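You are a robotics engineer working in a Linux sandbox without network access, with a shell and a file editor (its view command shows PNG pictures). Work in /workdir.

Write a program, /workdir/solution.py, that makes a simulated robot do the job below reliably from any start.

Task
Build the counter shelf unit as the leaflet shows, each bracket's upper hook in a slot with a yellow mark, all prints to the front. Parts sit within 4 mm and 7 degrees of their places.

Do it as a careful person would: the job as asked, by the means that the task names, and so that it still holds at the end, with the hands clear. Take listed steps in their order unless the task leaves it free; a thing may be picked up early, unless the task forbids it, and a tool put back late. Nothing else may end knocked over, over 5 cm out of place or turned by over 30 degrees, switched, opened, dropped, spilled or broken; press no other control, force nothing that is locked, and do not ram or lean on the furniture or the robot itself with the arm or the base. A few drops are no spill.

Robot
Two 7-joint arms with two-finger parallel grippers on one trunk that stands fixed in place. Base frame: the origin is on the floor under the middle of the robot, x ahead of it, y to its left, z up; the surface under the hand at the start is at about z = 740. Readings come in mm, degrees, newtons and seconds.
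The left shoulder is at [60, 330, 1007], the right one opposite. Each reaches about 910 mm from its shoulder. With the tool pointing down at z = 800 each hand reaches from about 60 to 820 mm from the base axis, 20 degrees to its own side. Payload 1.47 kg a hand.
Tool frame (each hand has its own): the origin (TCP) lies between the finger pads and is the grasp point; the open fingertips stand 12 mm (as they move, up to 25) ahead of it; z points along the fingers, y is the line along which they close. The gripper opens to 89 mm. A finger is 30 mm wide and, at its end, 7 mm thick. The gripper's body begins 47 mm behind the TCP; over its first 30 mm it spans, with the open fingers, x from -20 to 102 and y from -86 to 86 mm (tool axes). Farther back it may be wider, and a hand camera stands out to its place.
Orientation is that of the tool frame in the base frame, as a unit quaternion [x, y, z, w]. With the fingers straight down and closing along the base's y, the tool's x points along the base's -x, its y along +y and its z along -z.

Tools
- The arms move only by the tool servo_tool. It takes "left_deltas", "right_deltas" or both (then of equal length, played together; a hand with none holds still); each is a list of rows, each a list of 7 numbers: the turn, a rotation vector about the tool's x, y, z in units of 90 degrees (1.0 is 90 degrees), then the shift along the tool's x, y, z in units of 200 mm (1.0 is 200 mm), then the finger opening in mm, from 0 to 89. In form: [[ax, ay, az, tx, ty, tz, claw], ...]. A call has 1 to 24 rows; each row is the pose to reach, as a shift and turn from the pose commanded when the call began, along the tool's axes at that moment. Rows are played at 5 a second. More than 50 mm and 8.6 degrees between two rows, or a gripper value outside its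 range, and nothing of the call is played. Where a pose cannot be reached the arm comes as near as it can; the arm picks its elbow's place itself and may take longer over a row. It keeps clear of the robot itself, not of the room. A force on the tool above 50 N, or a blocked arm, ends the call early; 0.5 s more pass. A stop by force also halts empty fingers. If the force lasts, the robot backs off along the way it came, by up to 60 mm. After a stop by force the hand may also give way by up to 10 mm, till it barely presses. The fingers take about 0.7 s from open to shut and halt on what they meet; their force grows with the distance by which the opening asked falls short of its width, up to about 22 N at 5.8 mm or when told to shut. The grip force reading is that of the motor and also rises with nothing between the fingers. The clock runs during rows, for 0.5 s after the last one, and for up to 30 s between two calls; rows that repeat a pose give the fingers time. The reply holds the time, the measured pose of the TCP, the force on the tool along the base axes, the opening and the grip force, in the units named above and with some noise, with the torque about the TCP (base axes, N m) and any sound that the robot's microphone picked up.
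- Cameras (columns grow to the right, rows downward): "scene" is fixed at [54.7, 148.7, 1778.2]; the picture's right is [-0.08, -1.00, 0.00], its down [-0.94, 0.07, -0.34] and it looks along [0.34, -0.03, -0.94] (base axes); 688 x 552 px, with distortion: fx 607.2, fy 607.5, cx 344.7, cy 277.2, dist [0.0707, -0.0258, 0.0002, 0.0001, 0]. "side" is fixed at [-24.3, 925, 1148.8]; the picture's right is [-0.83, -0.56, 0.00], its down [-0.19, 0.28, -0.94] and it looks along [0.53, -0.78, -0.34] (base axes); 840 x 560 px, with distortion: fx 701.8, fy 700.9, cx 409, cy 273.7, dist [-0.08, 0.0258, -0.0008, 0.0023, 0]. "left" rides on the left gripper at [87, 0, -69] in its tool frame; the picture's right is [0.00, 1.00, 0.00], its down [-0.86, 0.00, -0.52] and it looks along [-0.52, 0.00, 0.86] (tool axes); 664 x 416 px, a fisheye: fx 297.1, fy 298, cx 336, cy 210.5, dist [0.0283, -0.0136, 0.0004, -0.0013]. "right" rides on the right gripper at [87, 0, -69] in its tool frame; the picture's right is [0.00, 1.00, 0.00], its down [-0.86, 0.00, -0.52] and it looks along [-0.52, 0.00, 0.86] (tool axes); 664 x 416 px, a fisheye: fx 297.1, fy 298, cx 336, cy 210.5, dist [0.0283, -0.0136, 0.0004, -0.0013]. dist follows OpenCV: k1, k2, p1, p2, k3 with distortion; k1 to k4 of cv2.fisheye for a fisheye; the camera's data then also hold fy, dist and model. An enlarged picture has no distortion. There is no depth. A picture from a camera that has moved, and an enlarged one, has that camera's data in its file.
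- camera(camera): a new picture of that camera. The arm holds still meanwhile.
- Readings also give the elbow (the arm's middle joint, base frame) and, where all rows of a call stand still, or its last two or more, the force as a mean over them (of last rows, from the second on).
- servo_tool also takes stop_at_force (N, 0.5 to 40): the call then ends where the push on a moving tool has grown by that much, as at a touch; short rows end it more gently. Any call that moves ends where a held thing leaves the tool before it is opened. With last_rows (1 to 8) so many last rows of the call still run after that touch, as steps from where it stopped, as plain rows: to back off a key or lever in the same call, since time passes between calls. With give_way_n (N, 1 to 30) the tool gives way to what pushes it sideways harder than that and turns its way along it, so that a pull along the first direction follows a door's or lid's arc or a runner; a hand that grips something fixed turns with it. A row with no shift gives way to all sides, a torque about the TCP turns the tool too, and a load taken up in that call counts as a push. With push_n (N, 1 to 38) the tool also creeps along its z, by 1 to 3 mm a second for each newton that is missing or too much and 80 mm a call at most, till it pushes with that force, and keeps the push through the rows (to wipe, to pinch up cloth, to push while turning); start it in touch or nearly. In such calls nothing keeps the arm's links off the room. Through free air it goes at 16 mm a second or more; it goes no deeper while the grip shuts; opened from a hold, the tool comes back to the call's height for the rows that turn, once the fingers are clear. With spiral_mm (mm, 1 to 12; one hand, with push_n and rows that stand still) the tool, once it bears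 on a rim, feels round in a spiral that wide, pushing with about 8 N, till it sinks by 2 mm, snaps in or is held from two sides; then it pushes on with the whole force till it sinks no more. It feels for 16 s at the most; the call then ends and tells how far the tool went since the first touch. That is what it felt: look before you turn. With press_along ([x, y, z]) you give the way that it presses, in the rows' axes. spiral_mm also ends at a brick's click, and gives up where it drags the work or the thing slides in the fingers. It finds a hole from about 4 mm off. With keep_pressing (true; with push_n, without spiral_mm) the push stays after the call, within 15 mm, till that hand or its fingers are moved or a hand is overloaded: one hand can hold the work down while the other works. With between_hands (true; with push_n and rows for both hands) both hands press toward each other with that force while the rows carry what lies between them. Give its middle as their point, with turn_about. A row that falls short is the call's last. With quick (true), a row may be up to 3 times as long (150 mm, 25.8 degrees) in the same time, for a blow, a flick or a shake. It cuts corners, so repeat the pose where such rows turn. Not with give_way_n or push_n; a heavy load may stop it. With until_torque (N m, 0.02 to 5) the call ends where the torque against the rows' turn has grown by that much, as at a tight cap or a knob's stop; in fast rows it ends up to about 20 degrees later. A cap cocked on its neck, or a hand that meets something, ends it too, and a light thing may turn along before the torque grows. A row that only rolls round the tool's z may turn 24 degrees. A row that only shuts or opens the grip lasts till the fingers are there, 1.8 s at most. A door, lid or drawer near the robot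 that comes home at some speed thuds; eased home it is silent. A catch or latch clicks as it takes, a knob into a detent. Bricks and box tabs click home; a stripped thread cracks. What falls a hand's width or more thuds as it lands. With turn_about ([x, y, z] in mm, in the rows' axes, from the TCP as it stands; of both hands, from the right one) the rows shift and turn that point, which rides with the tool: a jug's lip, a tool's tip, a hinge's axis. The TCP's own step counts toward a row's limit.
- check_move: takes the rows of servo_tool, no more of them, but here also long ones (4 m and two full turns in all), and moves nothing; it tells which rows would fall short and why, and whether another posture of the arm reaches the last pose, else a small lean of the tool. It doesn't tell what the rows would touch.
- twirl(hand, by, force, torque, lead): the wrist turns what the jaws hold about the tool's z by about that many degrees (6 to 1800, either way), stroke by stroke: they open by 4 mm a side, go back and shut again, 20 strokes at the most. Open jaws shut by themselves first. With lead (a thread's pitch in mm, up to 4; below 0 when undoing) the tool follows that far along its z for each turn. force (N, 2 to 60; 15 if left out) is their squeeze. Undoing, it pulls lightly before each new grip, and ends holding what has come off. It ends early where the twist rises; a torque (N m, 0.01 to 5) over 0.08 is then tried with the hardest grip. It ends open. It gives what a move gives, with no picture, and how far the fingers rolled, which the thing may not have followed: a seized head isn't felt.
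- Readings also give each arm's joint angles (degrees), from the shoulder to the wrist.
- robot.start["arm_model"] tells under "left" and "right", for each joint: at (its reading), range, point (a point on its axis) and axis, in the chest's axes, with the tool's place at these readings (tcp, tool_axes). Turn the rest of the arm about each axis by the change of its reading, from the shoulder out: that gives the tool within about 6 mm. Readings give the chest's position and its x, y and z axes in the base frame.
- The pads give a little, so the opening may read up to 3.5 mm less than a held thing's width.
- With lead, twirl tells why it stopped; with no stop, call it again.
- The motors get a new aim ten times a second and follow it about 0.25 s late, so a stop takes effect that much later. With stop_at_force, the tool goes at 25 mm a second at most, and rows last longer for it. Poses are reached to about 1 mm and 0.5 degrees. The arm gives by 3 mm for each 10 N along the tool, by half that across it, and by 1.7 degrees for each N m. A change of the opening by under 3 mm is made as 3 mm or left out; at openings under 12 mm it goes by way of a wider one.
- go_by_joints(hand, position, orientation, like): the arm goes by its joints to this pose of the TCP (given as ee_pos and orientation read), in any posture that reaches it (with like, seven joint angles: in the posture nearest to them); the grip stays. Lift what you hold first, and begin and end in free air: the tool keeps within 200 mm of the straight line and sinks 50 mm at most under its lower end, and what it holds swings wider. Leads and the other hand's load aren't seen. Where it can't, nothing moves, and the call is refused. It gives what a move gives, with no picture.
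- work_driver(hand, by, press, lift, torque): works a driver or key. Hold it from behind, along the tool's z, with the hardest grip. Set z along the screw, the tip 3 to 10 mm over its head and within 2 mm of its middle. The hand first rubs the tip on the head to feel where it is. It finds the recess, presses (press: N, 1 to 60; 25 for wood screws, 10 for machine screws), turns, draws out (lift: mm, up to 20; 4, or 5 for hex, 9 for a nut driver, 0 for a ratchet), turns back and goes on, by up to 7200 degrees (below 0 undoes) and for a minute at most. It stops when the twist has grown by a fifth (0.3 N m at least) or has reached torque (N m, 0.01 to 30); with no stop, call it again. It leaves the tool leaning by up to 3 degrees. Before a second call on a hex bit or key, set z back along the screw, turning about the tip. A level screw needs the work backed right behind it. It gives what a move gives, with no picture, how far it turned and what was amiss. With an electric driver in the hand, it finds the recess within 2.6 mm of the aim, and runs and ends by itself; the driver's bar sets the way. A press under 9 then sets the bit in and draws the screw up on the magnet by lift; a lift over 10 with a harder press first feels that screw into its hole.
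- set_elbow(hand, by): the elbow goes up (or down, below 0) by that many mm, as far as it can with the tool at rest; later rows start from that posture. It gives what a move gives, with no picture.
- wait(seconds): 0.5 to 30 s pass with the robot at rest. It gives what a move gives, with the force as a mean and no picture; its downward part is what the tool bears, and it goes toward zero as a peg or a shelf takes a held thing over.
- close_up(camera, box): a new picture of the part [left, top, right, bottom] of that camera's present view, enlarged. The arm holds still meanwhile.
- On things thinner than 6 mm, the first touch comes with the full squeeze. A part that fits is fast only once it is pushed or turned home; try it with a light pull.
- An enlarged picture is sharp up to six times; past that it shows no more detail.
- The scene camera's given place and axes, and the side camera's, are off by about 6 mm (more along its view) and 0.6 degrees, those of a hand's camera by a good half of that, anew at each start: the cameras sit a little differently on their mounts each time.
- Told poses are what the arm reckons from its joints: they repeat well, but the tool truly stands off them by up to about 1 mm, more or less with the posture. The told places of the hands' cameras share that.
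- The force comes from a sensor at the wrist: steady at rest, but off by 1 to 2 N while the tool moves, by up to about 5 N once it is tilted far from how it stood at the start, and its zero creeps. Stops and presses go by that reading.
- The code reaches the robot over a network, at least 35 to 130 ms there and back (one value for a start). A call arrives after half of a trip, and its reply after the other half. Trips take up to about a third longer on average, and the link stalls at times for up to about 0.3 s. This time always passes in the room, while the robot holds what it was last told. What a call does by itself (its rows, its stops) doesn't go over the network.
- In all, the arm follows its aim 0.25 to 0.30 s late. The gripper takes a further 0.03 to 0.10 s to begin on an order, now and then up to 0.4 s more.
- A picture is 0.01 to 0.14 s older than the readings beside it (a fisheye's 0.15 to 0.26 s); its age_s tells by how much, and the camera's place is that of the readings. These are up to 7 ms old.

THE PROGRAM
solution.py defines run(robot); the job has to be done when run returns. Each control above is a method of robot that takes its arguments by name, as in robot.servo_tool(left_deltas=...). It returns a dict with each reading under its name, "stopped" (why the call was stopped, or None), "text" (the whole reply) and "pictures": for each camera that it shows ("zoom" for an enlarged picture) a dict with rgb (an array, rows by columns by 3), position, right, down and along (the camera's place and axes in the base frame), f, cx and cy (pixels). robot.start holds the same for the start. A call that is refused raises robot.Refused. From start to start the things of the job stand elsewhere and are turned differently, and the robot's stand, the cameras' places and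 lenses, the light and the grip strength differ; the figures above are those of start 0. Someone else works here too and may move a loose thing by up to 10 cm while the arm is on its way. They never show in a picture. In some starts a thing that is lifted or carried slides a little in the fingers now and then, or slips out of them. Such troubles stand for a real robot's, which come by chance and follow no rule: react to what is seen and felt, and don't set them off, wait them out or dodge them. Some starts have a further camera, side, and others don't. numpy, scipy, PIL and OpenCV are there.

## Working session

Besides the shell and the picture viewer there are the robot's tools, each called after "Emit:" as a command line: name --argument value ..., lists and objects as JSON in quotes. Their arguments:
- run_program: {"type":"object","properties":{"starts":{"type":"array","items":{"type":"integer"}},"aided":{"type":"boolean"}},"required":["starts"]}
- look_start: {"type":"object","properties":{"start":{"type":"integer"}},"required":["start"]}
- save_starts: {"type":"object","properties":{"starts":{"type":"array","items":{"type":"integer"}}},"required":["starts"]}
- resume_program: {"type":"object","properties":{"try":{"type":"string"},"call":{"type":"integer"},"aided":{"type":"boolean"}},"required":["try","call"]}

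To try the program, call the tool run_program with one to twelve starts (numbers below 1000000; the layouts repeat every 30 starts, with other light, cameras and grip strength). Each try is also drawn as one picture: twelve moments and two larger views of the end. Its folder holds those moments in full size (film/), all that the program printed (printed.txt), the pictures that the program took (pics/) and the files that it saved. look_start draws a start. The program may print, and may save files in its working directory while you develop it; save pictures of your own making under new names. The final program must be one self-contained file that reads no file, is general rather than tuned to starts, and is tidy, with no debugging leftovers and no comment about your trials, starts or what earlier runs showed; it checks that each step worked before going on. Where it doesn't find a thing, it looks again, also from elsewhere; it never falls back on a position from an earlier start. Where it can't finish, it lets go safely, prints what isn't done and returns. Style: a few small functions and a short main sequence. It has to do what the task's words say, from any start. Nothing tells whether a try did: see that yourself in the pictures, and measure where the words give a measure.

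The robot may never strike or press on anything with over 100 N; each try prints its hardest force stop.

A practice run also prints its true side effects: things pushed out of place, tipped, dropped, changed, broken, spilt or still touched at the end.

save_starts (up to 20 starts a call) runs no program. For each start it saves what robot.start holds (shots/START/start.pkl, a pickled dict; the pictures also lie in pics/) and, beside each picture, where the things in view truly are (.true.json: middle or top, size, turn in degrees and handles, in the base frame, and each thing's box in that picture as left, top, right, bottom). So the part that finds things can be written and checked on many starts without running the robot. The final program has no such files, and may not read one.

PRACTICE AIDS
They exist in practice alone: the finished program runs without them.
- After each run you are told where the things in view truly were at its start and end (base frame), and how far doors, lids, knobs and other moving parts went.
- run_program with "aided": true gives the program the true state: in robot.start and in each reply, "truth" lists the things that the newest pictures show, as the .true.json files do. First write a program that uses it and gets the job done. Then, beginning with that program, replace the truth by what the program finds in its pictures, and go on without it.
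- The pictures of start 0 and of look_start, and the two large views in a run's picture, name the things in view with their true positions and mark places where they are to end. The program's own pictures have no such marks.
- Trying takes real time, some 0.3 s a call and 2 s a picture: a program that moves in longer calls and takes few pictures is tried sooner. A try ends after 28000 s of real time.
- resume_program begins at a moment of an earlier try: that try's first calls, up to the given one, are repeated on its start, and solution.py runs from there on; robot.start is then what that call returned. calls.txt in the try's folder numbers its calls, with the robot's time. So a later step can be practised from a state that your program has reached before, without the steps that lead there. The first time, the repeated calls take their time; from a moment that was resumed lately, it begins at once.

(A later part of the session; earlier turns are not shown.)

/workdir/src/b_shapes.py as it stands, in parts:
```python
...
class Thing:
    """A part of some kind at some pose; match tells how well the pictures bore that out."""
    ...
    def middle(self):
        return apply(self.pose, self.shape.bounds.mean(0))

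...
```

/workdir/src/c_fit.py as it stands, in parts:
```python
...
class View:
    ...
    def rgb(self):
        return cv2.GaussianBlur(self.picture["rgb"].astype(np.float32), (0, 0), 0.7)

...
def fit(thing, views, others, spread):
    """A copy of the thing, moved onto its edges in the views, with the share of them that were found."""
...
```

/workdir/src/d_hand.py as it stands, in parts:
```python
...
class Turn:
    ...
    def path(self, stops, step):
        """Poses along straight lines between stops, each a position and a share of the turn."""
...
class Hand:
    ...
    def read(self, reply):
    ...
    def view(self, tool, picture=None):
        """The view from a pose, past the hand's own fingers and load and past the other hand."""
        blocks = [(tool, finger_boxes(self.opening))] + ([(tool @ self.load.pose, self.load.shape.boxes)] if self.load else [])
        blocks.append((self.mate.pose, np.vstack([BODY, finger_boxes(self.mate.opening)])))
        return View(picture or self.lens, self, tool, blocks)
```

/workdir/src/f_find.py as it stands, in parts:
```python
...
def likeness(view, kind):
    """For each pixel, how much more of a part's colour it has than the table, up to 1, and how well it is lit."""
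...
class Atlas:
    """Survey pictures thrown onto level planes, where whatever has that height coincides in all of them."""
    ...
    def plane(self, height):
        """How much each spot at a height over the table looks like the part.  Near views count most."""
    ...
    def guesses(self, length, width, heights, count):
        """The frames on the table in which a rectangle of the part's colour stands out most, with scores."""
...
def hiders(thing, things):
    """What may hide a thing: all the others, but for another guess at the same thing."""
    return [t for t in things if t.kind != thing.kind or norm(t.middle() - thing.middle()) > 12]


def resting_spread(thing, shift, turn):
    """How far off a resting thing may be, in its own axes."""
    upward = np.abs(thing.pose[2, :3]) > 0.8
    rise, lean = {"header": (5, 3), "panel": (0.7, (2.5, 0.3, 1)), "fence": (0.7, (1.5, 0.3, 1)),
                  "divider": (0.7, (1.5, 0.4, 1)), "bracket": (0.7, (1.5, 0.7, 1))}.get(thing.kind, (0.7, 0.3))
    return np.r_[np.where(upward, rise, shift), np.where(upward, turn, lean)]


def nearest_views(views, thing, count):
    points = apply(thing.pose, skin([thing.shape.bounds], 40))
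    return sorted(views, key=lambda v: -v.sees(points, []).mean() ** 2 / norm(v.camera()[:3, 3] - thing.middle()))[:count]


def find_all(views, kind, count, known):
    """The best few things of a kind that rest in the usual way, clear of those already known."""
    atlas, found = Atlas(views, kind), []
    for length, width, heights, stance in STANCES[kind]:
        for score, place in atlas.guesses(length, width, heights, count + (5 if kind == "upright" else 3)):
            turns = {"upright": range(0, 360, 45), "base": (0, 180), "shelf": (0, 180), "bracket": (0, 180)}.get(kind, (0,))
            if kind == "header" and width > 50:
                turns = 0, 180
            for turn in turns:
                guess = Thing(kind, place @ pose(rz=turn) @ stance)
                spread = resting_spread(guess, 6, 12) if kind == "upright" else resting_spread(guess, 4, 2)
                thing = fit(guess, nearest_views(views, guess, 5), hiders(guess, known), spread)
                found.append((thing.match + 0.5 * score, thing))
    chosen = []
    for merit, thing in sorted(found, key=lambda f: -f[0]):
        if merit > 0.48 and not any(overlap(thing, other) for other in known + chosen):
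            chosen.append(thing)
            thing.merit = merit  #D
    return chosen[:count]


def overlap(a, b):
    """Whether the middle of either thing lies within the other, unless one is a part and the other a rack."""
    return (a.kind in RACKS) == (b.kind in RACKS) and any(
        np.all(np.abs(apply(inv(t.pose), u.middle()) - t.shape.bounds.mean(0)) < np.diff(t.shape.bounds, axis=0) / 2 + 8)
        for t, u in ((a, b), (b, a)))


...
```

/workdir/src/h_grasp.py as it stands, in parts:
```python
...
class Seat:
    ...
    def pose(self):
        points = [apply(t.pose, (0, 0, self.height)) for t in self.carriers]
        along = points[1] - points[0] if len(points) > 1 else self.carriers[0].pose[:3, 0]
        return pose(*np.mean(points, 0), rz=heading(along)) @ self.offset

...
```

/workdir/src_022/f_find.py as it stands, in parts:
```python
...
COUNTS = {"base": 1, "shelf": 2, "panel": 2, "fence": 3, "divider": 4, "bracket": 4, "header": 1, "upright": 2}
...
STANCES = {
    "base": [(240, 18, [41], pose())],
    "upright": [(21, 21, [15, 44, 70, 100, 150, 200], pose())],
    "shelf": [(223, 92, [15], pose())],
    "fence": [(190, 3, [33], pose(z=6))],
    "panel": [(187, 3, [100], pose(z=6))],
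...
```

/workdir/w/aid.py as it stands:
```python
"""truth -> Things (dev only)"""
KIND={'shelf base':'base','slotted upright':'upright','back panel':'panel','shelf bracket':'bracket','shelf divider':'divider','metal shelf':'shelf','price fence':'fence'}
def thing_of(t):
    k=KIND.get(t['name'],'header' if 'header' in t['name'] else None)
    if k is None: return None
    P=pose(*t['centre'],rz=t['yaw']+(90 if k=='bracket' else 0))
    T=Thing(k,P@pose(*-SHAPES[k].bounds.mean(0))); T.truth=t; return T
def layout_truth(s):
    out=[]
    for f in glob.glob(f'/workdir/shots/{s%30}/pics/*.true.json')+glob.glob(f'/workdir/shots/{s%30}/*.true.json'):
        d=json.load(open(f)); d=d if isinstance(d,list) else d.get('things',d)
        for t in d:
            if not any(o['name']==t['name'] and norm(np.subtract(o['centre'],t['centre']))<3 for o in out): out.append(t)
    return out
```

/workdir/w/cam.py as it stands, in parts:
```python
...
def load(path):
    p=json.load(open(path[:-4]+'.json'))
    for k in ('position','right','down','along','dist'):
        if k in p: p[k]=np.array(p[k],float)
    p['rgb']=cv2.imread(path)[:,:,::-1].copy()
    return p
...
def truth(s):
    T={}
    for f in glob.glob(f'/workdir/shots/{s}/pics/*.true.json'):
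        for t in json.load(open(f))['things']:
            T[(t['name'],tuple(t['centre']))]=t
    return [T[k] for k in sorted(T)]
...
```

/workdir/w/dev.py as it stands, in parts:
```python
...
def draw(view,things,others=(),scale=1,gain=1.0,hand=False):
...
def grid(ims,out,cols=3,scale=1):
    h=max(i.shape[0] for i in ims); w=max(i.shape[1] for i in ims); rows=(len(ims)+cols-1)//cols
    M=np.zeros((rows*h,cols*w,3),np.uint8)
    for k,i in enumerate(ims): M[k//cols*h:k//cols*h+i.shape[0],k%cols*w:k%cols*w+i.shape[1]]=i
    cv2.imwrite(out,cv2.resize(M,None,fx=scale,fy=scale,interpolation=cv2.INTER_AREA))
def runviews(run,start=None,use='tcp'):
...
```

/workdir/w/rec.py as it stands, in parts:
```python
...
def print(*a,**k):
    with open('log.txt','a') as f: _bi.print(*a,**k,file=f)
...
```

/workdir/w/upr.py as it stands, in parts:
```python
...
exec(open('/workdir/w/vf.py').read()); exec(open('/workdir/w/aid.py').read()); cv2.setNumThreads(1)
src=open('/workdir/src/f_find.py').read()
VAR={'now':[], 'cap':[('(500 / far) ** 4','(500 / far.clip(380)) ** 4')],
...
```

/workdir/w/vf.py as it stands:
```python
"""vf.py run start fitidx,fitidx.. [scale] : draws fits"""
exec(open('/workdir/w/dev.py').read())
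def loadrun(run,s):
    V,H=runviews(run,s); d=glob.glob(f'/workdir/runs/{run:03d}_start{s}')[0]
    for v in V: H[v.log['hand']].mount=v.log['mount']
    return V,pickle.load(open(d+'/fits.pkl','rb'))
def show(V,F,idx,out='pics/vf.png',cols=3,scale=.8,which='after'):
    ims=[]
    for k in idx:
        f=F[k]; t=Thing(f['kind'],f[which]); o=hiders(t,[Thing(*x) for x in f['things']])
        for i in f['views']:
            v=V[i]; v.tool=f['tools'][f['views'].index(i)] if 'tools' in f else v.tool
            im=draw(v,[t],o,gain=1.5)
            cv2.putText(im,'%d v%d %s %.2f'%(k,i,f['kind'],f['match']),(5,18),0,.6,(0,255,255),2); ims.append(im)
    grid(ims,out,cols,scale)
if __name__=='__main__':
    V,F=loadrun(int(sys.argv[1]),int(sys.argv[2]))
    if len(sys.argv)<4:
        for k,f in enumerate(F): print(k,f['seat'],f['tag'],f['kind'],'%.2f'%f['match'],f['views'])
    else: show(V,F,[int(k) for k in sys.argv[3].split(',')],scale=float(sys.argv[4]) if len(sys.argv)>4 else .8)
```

```bash
cd /workdir; cat > w/fnd.py <<'EOF'
"""finder check on recorded surveys: fnd.py k n [cal]"""
__name__='x'; NMAX=20
exec(open('/workdir/w/vf.py').read()); exec(open('/workdir/w/aid.py').read()); cv2.setNumThreads(1)
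import time,os
runs=[d for d in sorted(glob.glob('/workdir/runs/02[2367]_*')) if os.path.exists(d+'/truth.pkl') and os.path.exists(d+'/views.pkl')][int(sys.argv[1])::int(sys.argv[2])]
for d in runs:
    run,s=int(d.split('/')[-1][:3]),int(d.split('start')[-1]); V,H=runviews(run,s); t0=time.time()
    if len(sys.argv)>3:
        for v in V: H[v.log['hand']].mount=v.log['mount']
        L=pickle.load(open(d+'/views.pkl','rb'))
        for l in L[18:]: H[l['hand']].mount=l['mount']
    V=V[:10]; T=pickle.load(open(d+'/truth.pkl','rb')) or layout_truth(s); T=[thing_of(t) for t in T]
    found=[]
    for kind,count in [(r,1) for r in RACKS]+list(COUNTS.items()): found+=find_all(V,kind,count,found)
    line='%d %.0fs'%(s,time.time()-t0)
    for kind,count in [(r,1) for r in RACKS]+list(COUNTS.items()):
        f=[t for t in found if t.kind==kind]; e=[min([norm(t.middle()-u.middle()) for u in f] or [999]) for t in T if t.kind==kind]
        line+=' %s%s%.2f'%(kind[:2],'' if len(f)==count else '[%d MISSING]'%(count-len(f)),min([t.merit for t in f] or [0]))+('/%.0f'%max(e) if e else '')+('!!' if e and max(e)>9 else '')
    print(line,flush=True); pickle.dump([(t.kind,t.pose) for t in found],open(f'/workdir/pics/found{s}.pkl','wb'))
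EOF
export OPENBLAS_NUM_THREADS=1; (python3 w/fnd.py 0 2 > pics/p1.txt 2>&1 &); timeout 570 python3 w/fnd.py 1 2 > pics/p2.txt 2>&1; cat pics/p1.txt pics/p2.txt
```

```text
12 30s pl0.73 sm0.89 ho[1 MISSING]0.00 ba0.64/5 sh0.68/6 pa0.68/3 fe0.61/5 di0.68/8 br0.60/8 he0.77 up0.61/5
2 29s pl0.79 sm0.80 ho0.82 ba0.67/2 sh0.70/2 pa0.79/3 fe0.66/0 di0.79/3 br0.67/4 he0.76 up0.69/2
61 27s pl0.68 sm0.79 ho0.55 ba0.71/2 sh0.72/6 pa0.70/1 fe0.71/2 di0.84/2 br0.62/10!! he0.83 up0.67/2
64 24s pl0.52 sm0.62 ho0.78 ba0.54/3 sh0.77/4 pa0.74/4 fe0.66/5 di0.69/11!! br0.59/8 he0.73 up0.61/6
67 26s pl0.70 sm0.78 ho0.71 ba0.66/4 sh0.74/5 pa0.72/4 fe0.75/4 di0.84/4 br0.60/4 he0.75 up0.64/4
69 27s pl0.68 sm0.70 ho0.86 ba0.60/6 sh0.61/5 pa0.70/5 fe0.68/3 di0.63/11!! br0.49/9 he0.73 up0.65/5
82 29s pl0.60 sm0.67 ho0.59 ba0.51/11!! sh[1 MISSING]0.64/164!! pa0.63/6 fe0.60/3 di0.52/11!! br[1 MISSING]0.50/61!! he0.61 up0.60/13!!
110 29s pl0.69 sm0.77 ho0.75 ba0.63/6 sh0.66/4 pa0.73/4 fe0.72/1 di0.74/4 br0.62/10!! he0.72 up0.56/3
101 30s pl0.67 sm0.81 ho0.81 ba0.61/2 sh0.67/4 pa0.76/3 fe0.67/13!! di0.80/5 br0.67/4 he0.69 up0.61/6
105 31s pl0.69 sm0.83 ho0.79 ba0.56/4 sh0.67/5 pa0.69/5 fe0.64/3 di0.72/7 br0.54/12!! he0.72 up0.59/1
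107 31s pl0.67 sm0.73 ho0.84 ba0.56/6 sh0.64/7 pa0.73/7 fe0.63/6 di0.65/8 br0.53/11!! he0.69 up0.52/5
93 29s pl0.72 sm0.77 ho0.71 ba0.54/3 sh0.63/4 pa0.62/2 fe0.65/3 di[2 MISSING]0.50/64!! br[1 MISSING]0.49/57!! he0.73 up0.57/9
98 30s pl0.76 sm0.73 ho0.76 ba0.64/5 sh0.75/5 pa0.78/7 fe0.72/3 di0.66/5 br0.50/5 he0.82 up0.67/4
19 32s pl0.71 sm0.70 ho0.72 ba0.62/3 sh0.76/6 pa0.75/4 fe0.69/6 di0.79/5 br0.51/12!! he0.83 up0.63/6
5 30s pl0.63 sm0.67 ho0.68 ba0.58/7 sh0.66/11!! pa0.68/4 fe0.62/4 di0.49/10!! br[3 MISSING]0.52/185!! he0.74 up0.56/6
63 27s pl0.77 sm0.85 ho0.86 ba0.59/5 sh0.71/5 pa0.74/2 fe0.68/4 di0.74/6 br0.61/12!! he0.65 up0.63/4
66 25s pl0.85 sm0.72 ho0.79 ba0.55/5 sh0.69/7 pa0.70/3 fe0.67/3 di0.60/9 br0.51/9!! he0.62 up0.67/3
68 26s pl0.74 sm0.79 ho0.71 ba0.57/2 sh0.73/7 pa0.68/3 fe0.66/2 di0.63/5 br0.57/7 he0.76 up0.63/5
70 27s pl0.72 sm0.84 ho0.80 ba0.61/3 sh0.66/3 pa0.67/3 fe0.63/4 di0.53/7 br0.50/8 he0.65 up0.58/3
85 27s pl0.83 sm0.75 ho0.77 ba0.59/3 sh0.65/5 pa0.69/4 fe0.66/4 di0.55/4 br[2 MISSING]0.49/63!! he[1 MISSING]0.00 up0.64/3
100 30s pl0.58 sm0.59 ho0.66 ba0.51/2 sh0.58/5 pa0.55/4 fe[1 MISSING]0.51/45!! di[3 MISSING]0.53/183!! br[2 MISSING]0.48/71!! he[1 MISSING]0.00 up0.54/13!!
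104 29s pl0.73 sm0.75 ho0.73 ba0.53/4 sh0.66/5 pa0.75/3 fe0.74/4 di0.72/3 br0.58/12!! he0.65 up0.56/9
106 34s pl0.63 sm0.74 ho0.55 ba0.68/3 sh0.75/2 pa0.70/2 fe0.65/1 di0.76/5 br0.61/4 he0.67 up0.61/5
114 30s pl0.80 sm0.86 ho0.56 ba0.62/2 sh0.64/4 pa0.84/2 fe0.70/6 di0.72/5 br0.55/6 he0.79 up0.67/3
97 31s pl0.76 sm0.71 ho0.69 ba0.57/6 sh0.58/5 pa0.86/3 fe0.70/3 di0.74/5 br0.57/5 he0.70 up0.65/1
99 29s pl0.80 sm0.81 ho0.86 ba0.63/3 sh0.65/10!! pa0.84/3 fe0.71/7 di0.76/8 br0.60/7 he0.67 up0.64/2
```

```bash
cd /workdir; export OPENBLAS_NUM_THREADS=1; (python3 w/fnd.py 0 2 cal > pics/p1.txt 2>&1 &); timeout 570 python3 w/fnd.py 1 2 cal > pics/p2.txt 2>&1; sleep 15; cat pics/p1.txt pics/p2.txt
```

```text
12 26s pl0.91 sm0.94 ho0.75 ba0.75/1 sh0.74/2 pa0.88/1 fe0.83/2 di0.84/4 br0.67/2 he0.87 up0.74/1
2 24s pl0.81 sm0.81 ho0.85 ba0.70/1 sh0.71/1 pa0.81/3 fe0.68/2 di0.84/2 br0.68/4 he0.80 up0.71/2
61 30s pl0.81 sm0.89 ho0.57 ba0.75/1 sh0.74/5 pa0.76/1 fe0.75/3 di0.90/1 br0.69/7 he0.84 up0.71/1
64 29s pl0.81 sm0.91 ho0.85 ba0.72/1 sh0.83/1 pa0.85/2 fe0.74/2 di0.80/2 br0.67/9 he0.87 up0.70/1
67 27s pl0.88 sm0.85 ho0.80 ba0.73/2 sh0.75/1 pa0.90/1 fe0.80/2 di0.87/3 br0.71/3 he0.86 up0.70/0
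69 28s pl0.90 sm0.83 ho0.93 ba0.74/0 sh0.72/2 pa0.87/1 fe0.78/3 di0.85/3 br0.64/4 he0.78 up0.73/1
82 27s pl0.87 sm0.85 ho[1 MISSING]0.00 ba0.68/2 sh[1 MISSING]0.71/158!! pa0.93/1 fe0.76/1 di0.84/3 br0.69/3 he0.73 up0.65/2
110 29s pl0.82 sm0.89 ho0.85 ba0.75/0 sh0.72/2 pa0.87/2 fe0.75/1 di0.82/3 br0.62/12!! he0.78 up0.66/2
101 28s pl0.84 sm0.86 ho0.87 ba0.63/2 sh0.72/2 pa0.86/2 fe0.73/3 di0.82/3 br0.69/2 he0.75 up0.67/1
105 28s pl0.82 sm0.88 ho0.79 ba0.65/1 sh0.67/2 pa0.81/3 fe0.75/3 di0.79/2 br0.58/10!! he0.73 up0.66/1
107 26s pl0.81 sm0.84 ho0.90 ba0.70/2 sh0.68/1 pa0.77/3 fe0.73/9!! di0.81/2 br0.65/3 he0.73 up0.60/1
93 28s pl0.90 sm0.92 ho1.00 ba0.66/1 sh0.76/1 pa0.88/1 fe0.73/2 di0.88/2 br0.69/3 he0.83 up0.72/1
98 26s pl0.93 sm0.86 ho0.78 ba0.70/1 sh0.79/1 pa0.89/2 fe0.77/2 di0.79/3 br0.67/4 he0.89 up0.70/1
19 28s pl0.84 sm0.83 ho0.74 ba0.73/1 sh0.80/2 pa0.81/1 fe0.75/3 di0.85/3 br0.62/7 he0.86 up0.68/1
5 29s pl0.84 sm0.86 ho0.74 ba0.73/1 sh0.74/1 pa0.76/2 fe0.70/1 di0.78/3 br0.64/4 he0.81 up0.63/1
63 29s pl0.88 sm0.89 ho0.90 ba0.64/1 sh0.75/1 pa0.84/1 fe0.72/1 di0.84/3 br0.66/2 he0.72 up0.68/1
66 31s pl0.96 sm0.92 ho0.97 ba0.72/1 sh0.75/1 pa0.76/2 fe0.76/1 di0.83/2 br0.68/3 he0.78 up0.73/2
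68 30s pl0.92 sm0.86 ho0.81 ba0.73/1 sh0.77/2 pa0.87/2 fe0.81/3 di0.77/2 br0.66/5 he0.84 up0.72/2
70 28s pl0.84 sm0.91 ho0.93 ba0.67/1 sh0.66/2 pa0.80/3 fe0.71/2 di0.82/3 br0.63/3 he0.70 up0.62/1
85 27s pl0.89 sm0.88 ho0.96 ba0.67/2 sh0.77/2 pa0.71/2 fe0.70/1 di0.76/3 br0.65/3 he0.69 up0.66/1
100 26s pl0.83 sm0.92 ho0.91 ba0.75/1 sh0.72/1 pa0.82/2 fe0.71/1 di0.85/4 br0.68/3 he0.76 up[1 MISSING]0.77/418!!
104 26s pl0.87 sm0.91 ho0.81 ba0.67/1 sh0.68/3 pa0.79/2 fe0.80/2 di0.79/2 br0.63/4 he0.72 up0.70/1
106 28s pl0.85 sm0.85 ho0.58 ba0.73/1 sh0.78/1 pa0.90/1 fe0.74/1 di0.82/2 br0.67/3 he0.72 up0.66/1
114 27s pl0.84 sm0.87 ho0.68 ba0.65/1 sh0.67/1 pa0.85/1 fe0.75/0 di0.73/2 br0.60/5 he0.78 up0.69/1
97 26s pl0.83 sm0.80 ho0.77 ba0.67/2 sh0.59/2 pa0.86/1 fe0.72/1 di0.81/2 br0.66/4 he0.78 up0.67/1
99 27s pl0.90 sm0.84 ho0.94 ba0.75/1 sh0.74/2 pa0.94/1 fe0.77/4 di0.93/3 br0.66/6 he0.75 up0.71/1
```

```bash
cd /workdir; cat > w/t4.py <<'EOF'
__name__='x'; NMAX=20
exec(open('/workdir/w/vf.py').read()); exec(open('/workdir/w/aid.py').read())
ims=[]
for run,s,kind in ((23,82,'shelf'),(27,100,'upright')):
    V,H=runviews(run,s); d=f'/workdir/runs/{run:03d}_start{s}'
    for l in pickle.load(open(d+'/views.pkl','rb')): H[l['hand']].mount=l['mount']
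    V=V[:10]; T=[thing_of(t) for t in pickle.load(open(d+'/truth.pkl','rb'))]; K=[Thing(*x) for x in pickle.load(open(f'pics/found{s}.pkl','rb'))]
    print([(t.kind,t.middle().round()) for t in T if t.kind==kind])
    A=Atlas(V,kind); l,w,hs,st=STANCES[kind][0]
    for sc,p in A.guesses(l,w,hs,8):
        g=Thing(kind,p@st); print('  %.2f'%sc,p[:3,3].round(),['%.2f'%fit(Thing(kind,p@pose(rz=a)@st),nearest_views(V,g,5),hiders(g,[k for k in K if k.kind!=kind]),resting_spread(g,6,12) if kind=='upright' else resting_spread(g,4,2)).match for a in ((0,180) if kind=='shelf' else range(0,360,45))])
    ims.append(cv2.resize(cv2.cvtColor((np.mean([A.plane(h) for h in hs],0).T[::-1,::-1]*255+30).clip(0,255).astype(np.uint8),cv2.COLOR_GRAY2BGR),None,fx=1.5,fy=1.5))
    ims+=[draw(V[k],[],gain=1.3) for k in ((5,8) if s==82 else (0,2))]
grid(ims,'pics/a.png',3,0.9)
EOF
python3 w/t4.py
```

```text
[('shelf', array([309., 486., 757.])), ('shelf', array([463., 508., 757.]))]
  0.49 [ 757. -408.  740.] ['0.21', '0.20']
  0.40 [493. 151. 740.] ['0.11', '0.11']
  0.38 [464. 507. 740.] ['0.50', '0.52']
  0.28 [570. 254. 740.] ['0.13', '0.12']
  0.27 [ 848. -399.  740.] ['0.16', '0.16']
  0.26 [731. 125. 740.] ['0.15', '0.16']
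  0.26 [314. 487. 740.] ['0.49', '0.51']
  0.24 [738. 443. 740.] ['0.15', '0.16']
[('upright', array([ 624., -156.,  856.])), ('upright', array([ 235., -305.,  856.]))]
  0.33 [ 621. -155.  740.] ['0.43', '0.60', '0.60', '0.36', '0.39', '0.58', '0.58', '0.38']
  0.22 [ 228. -279.  740.] ['0.37', '0.30', '0.25', '0.34', '0.33', '0.30', '0.32', '0.32']
  0.21 [ 406. -366.  740.] ['0.14', '0.17', '0.15', '0.17', '0.14', '0.16', '0.15', '0.13']
  0.16 [369. 489. 740.] ['0.11', '0.12', '0.09', '0.11', '0.10', '0.10', '0.09', '0.11']
  0.16 [398. 489. 740.] ['0.10', '0.14', '0.12', '0.12', '0.10', '0.14', '0.12', '0.14']
  0.16 [341. 490. 740.] ['0.11', '0.13', '0.12', '0.16', '0.12', '0.13', '0.10', '0.15']
  0.16 [619. 488. 740.] ['0.23', '0.30', '0.23', '0.25', '0.23', '0.24', '0.22', '0.25']
  0.15 [ 232. -306.  740.] ['0.36', '0.38', '0.51', '0.52', '0.37', '0.37', '0.40', '0.48']
```

View /workdir/pics/a.png

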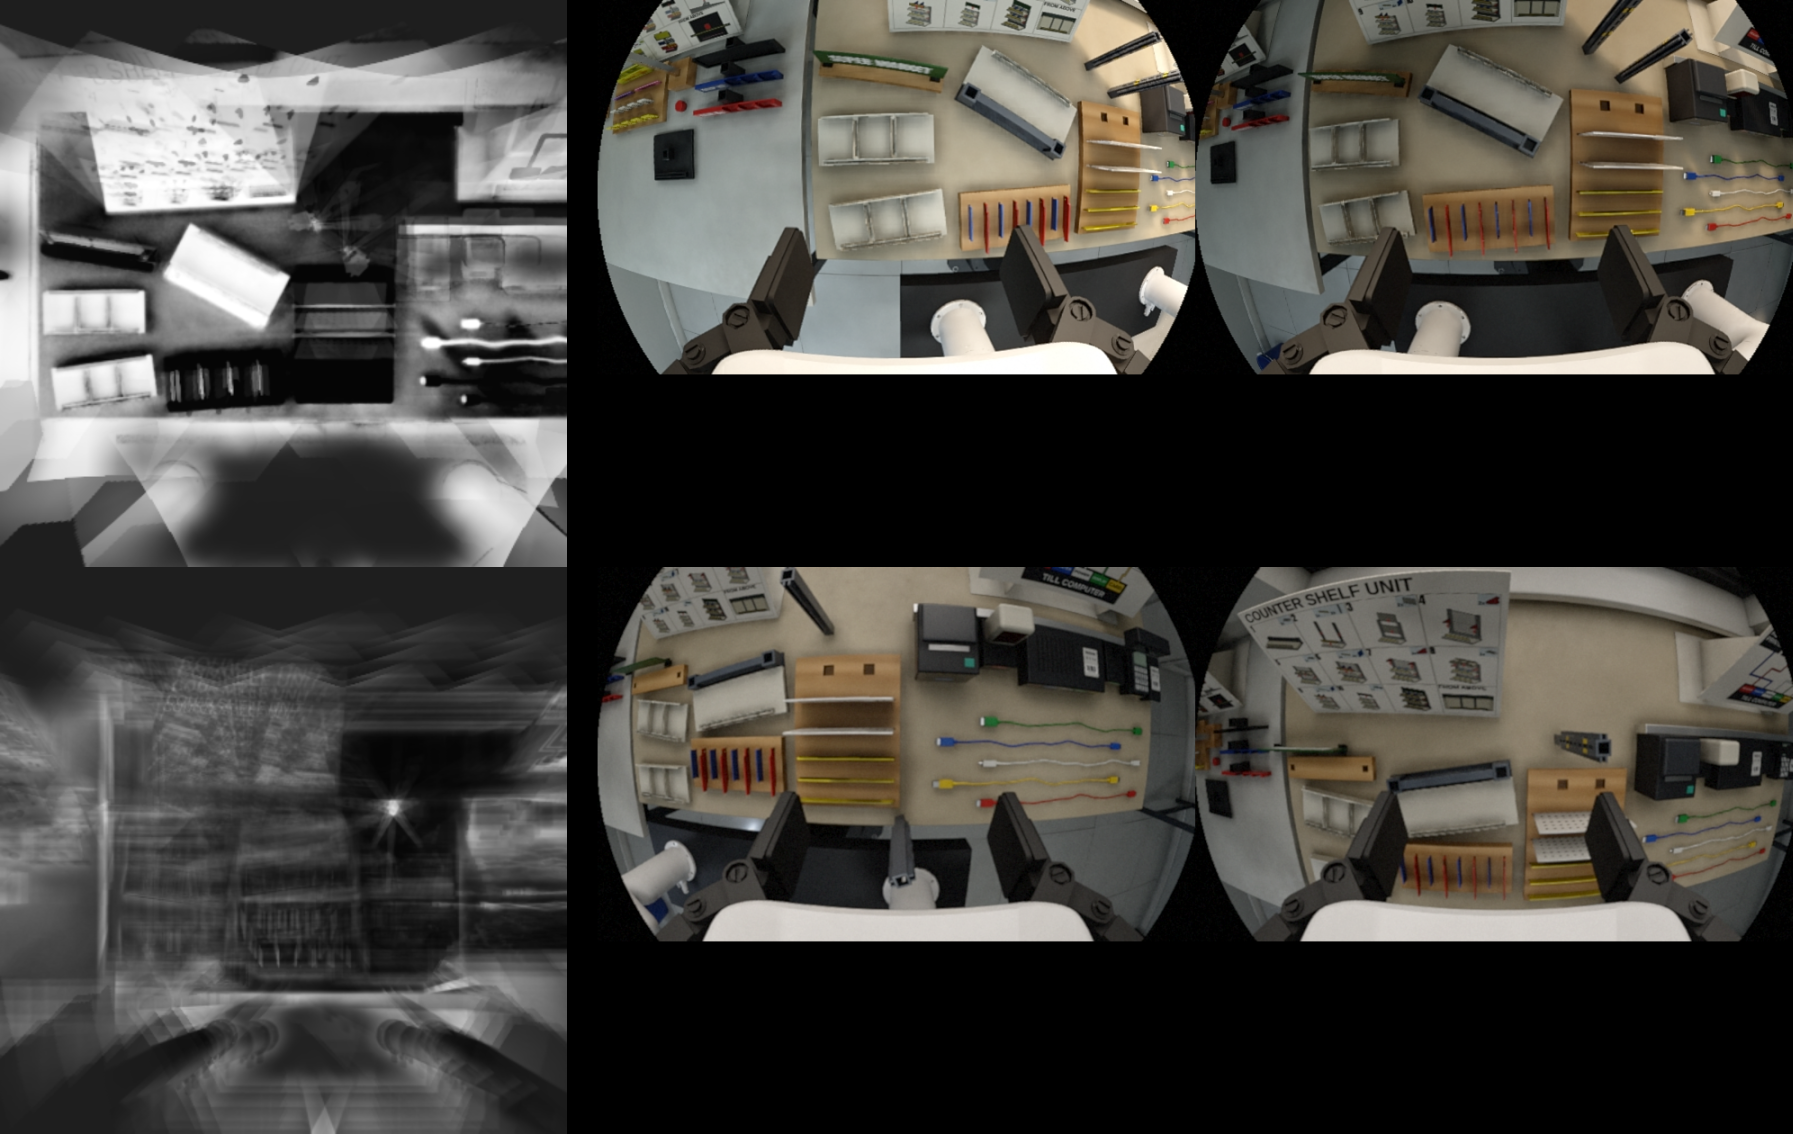

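```bash
cd /workdir; python3 - <<'EOF'
s=open('src/f_find.py').read()
a=s.index('def find_all'); b=s.index('def overlap')
s=s[:a]+'''def best_apart(found, count, known):
    """Of things with their merits, the best few that are good enough and lie clear of each other and of those known."""
    chosen = []
    for merit, thing in sorted(found, key=lambda f: -f[0]):
        if merit > 0.5 and not any(overlap(thing, other) for other in known + chosen):
            chosen.append(thing)
            thing.merit = merit  #D
    return chosen[:count]


def find_all(views, kind, count, known):
    """The best few things of a kind that rest in the usual way, clear of those already known."""
    atlas, found = Atlas(views, kind), []
    guesses = [(rank, score, place, stance) for *section, stance in STANCES[kind]
               for rank, (score, place) in enumerate(atlas.guesses(*section, count + 14))]
    for rank, score, place, stance in sorted(guesses, key=lambda g: g[0]):
        if rank > count + 1 and len(best_apart([f for f in found if f[0] > 0.6], count, known)) == count:
            break
        for turn in range(0, 360, {"upright": 45, "base": 180, "shelf": 180, "bracket": 180, "header": 180}.get(kind, 360)):
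            guess = Thing(kind, place @ pose(rz=turn) @ stance)
            if not any(overlap(guess, other) for other in known):
                spread = resting_spread(guess, 7, 12) if kind == "upright" else resting_spread(guess, 4, 2)
                thing = fit(guess, nearest_views(views, guess, 5), hiders(guess, known), spread)
                found.append((thing.match + 0.5 * score, thing))
    return best_apart(found, count, known)


'''+s[b:]
open('src/f_find.py','w').write(s)
EOF
cat > w/t5.py <<'EOF'
__name__='x'; exec(open('/workdir/w/vf.py').read())
def dots(view):
    grey=cv2.GaussianBlur(np.log(view.rgb[...,1]+0.1*np.median(view.rgb)+2),(0,0),0.9)
    xx,yy,xy=[cv2.Sobel(grey,-1,*o) for o in ((2,0),(0,2),(1,1))]
    hollow=((xx+yy)/2-np.hypot((xx-yy)/2,xy)).clip(0)
    return hollow
ims=[]
for s,i0,ks in ((98,58,(3,7,8)),(100,68,(2,3,7))):
    V,F=loadrun(27,s)
    for k in ks[1:]:
        b=V[i0+k]; h=dots(b); like,light=likeness(b,'panel')
        g=lambda x:cv2.cvtColor((x*255).clip(0,255).astype(np.uint8),cv2.COLOR_GRAY2BGR)
        print(np.percentile(h,[50,90,99,99.9]))
        ims+=[draw(b,[],gain=1.3),g(h*5),g(like+.1)]
grid(ims,'pics/a.png',3,1)
EOF
python3 w/t5.py
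```

```text
[0.   0.01 0.13 0.46]
[0.   0.01 0.11 0.4 ]
[0.   0.01 0.12 0.37]
[0.   0.01 0.19 0.57]
```

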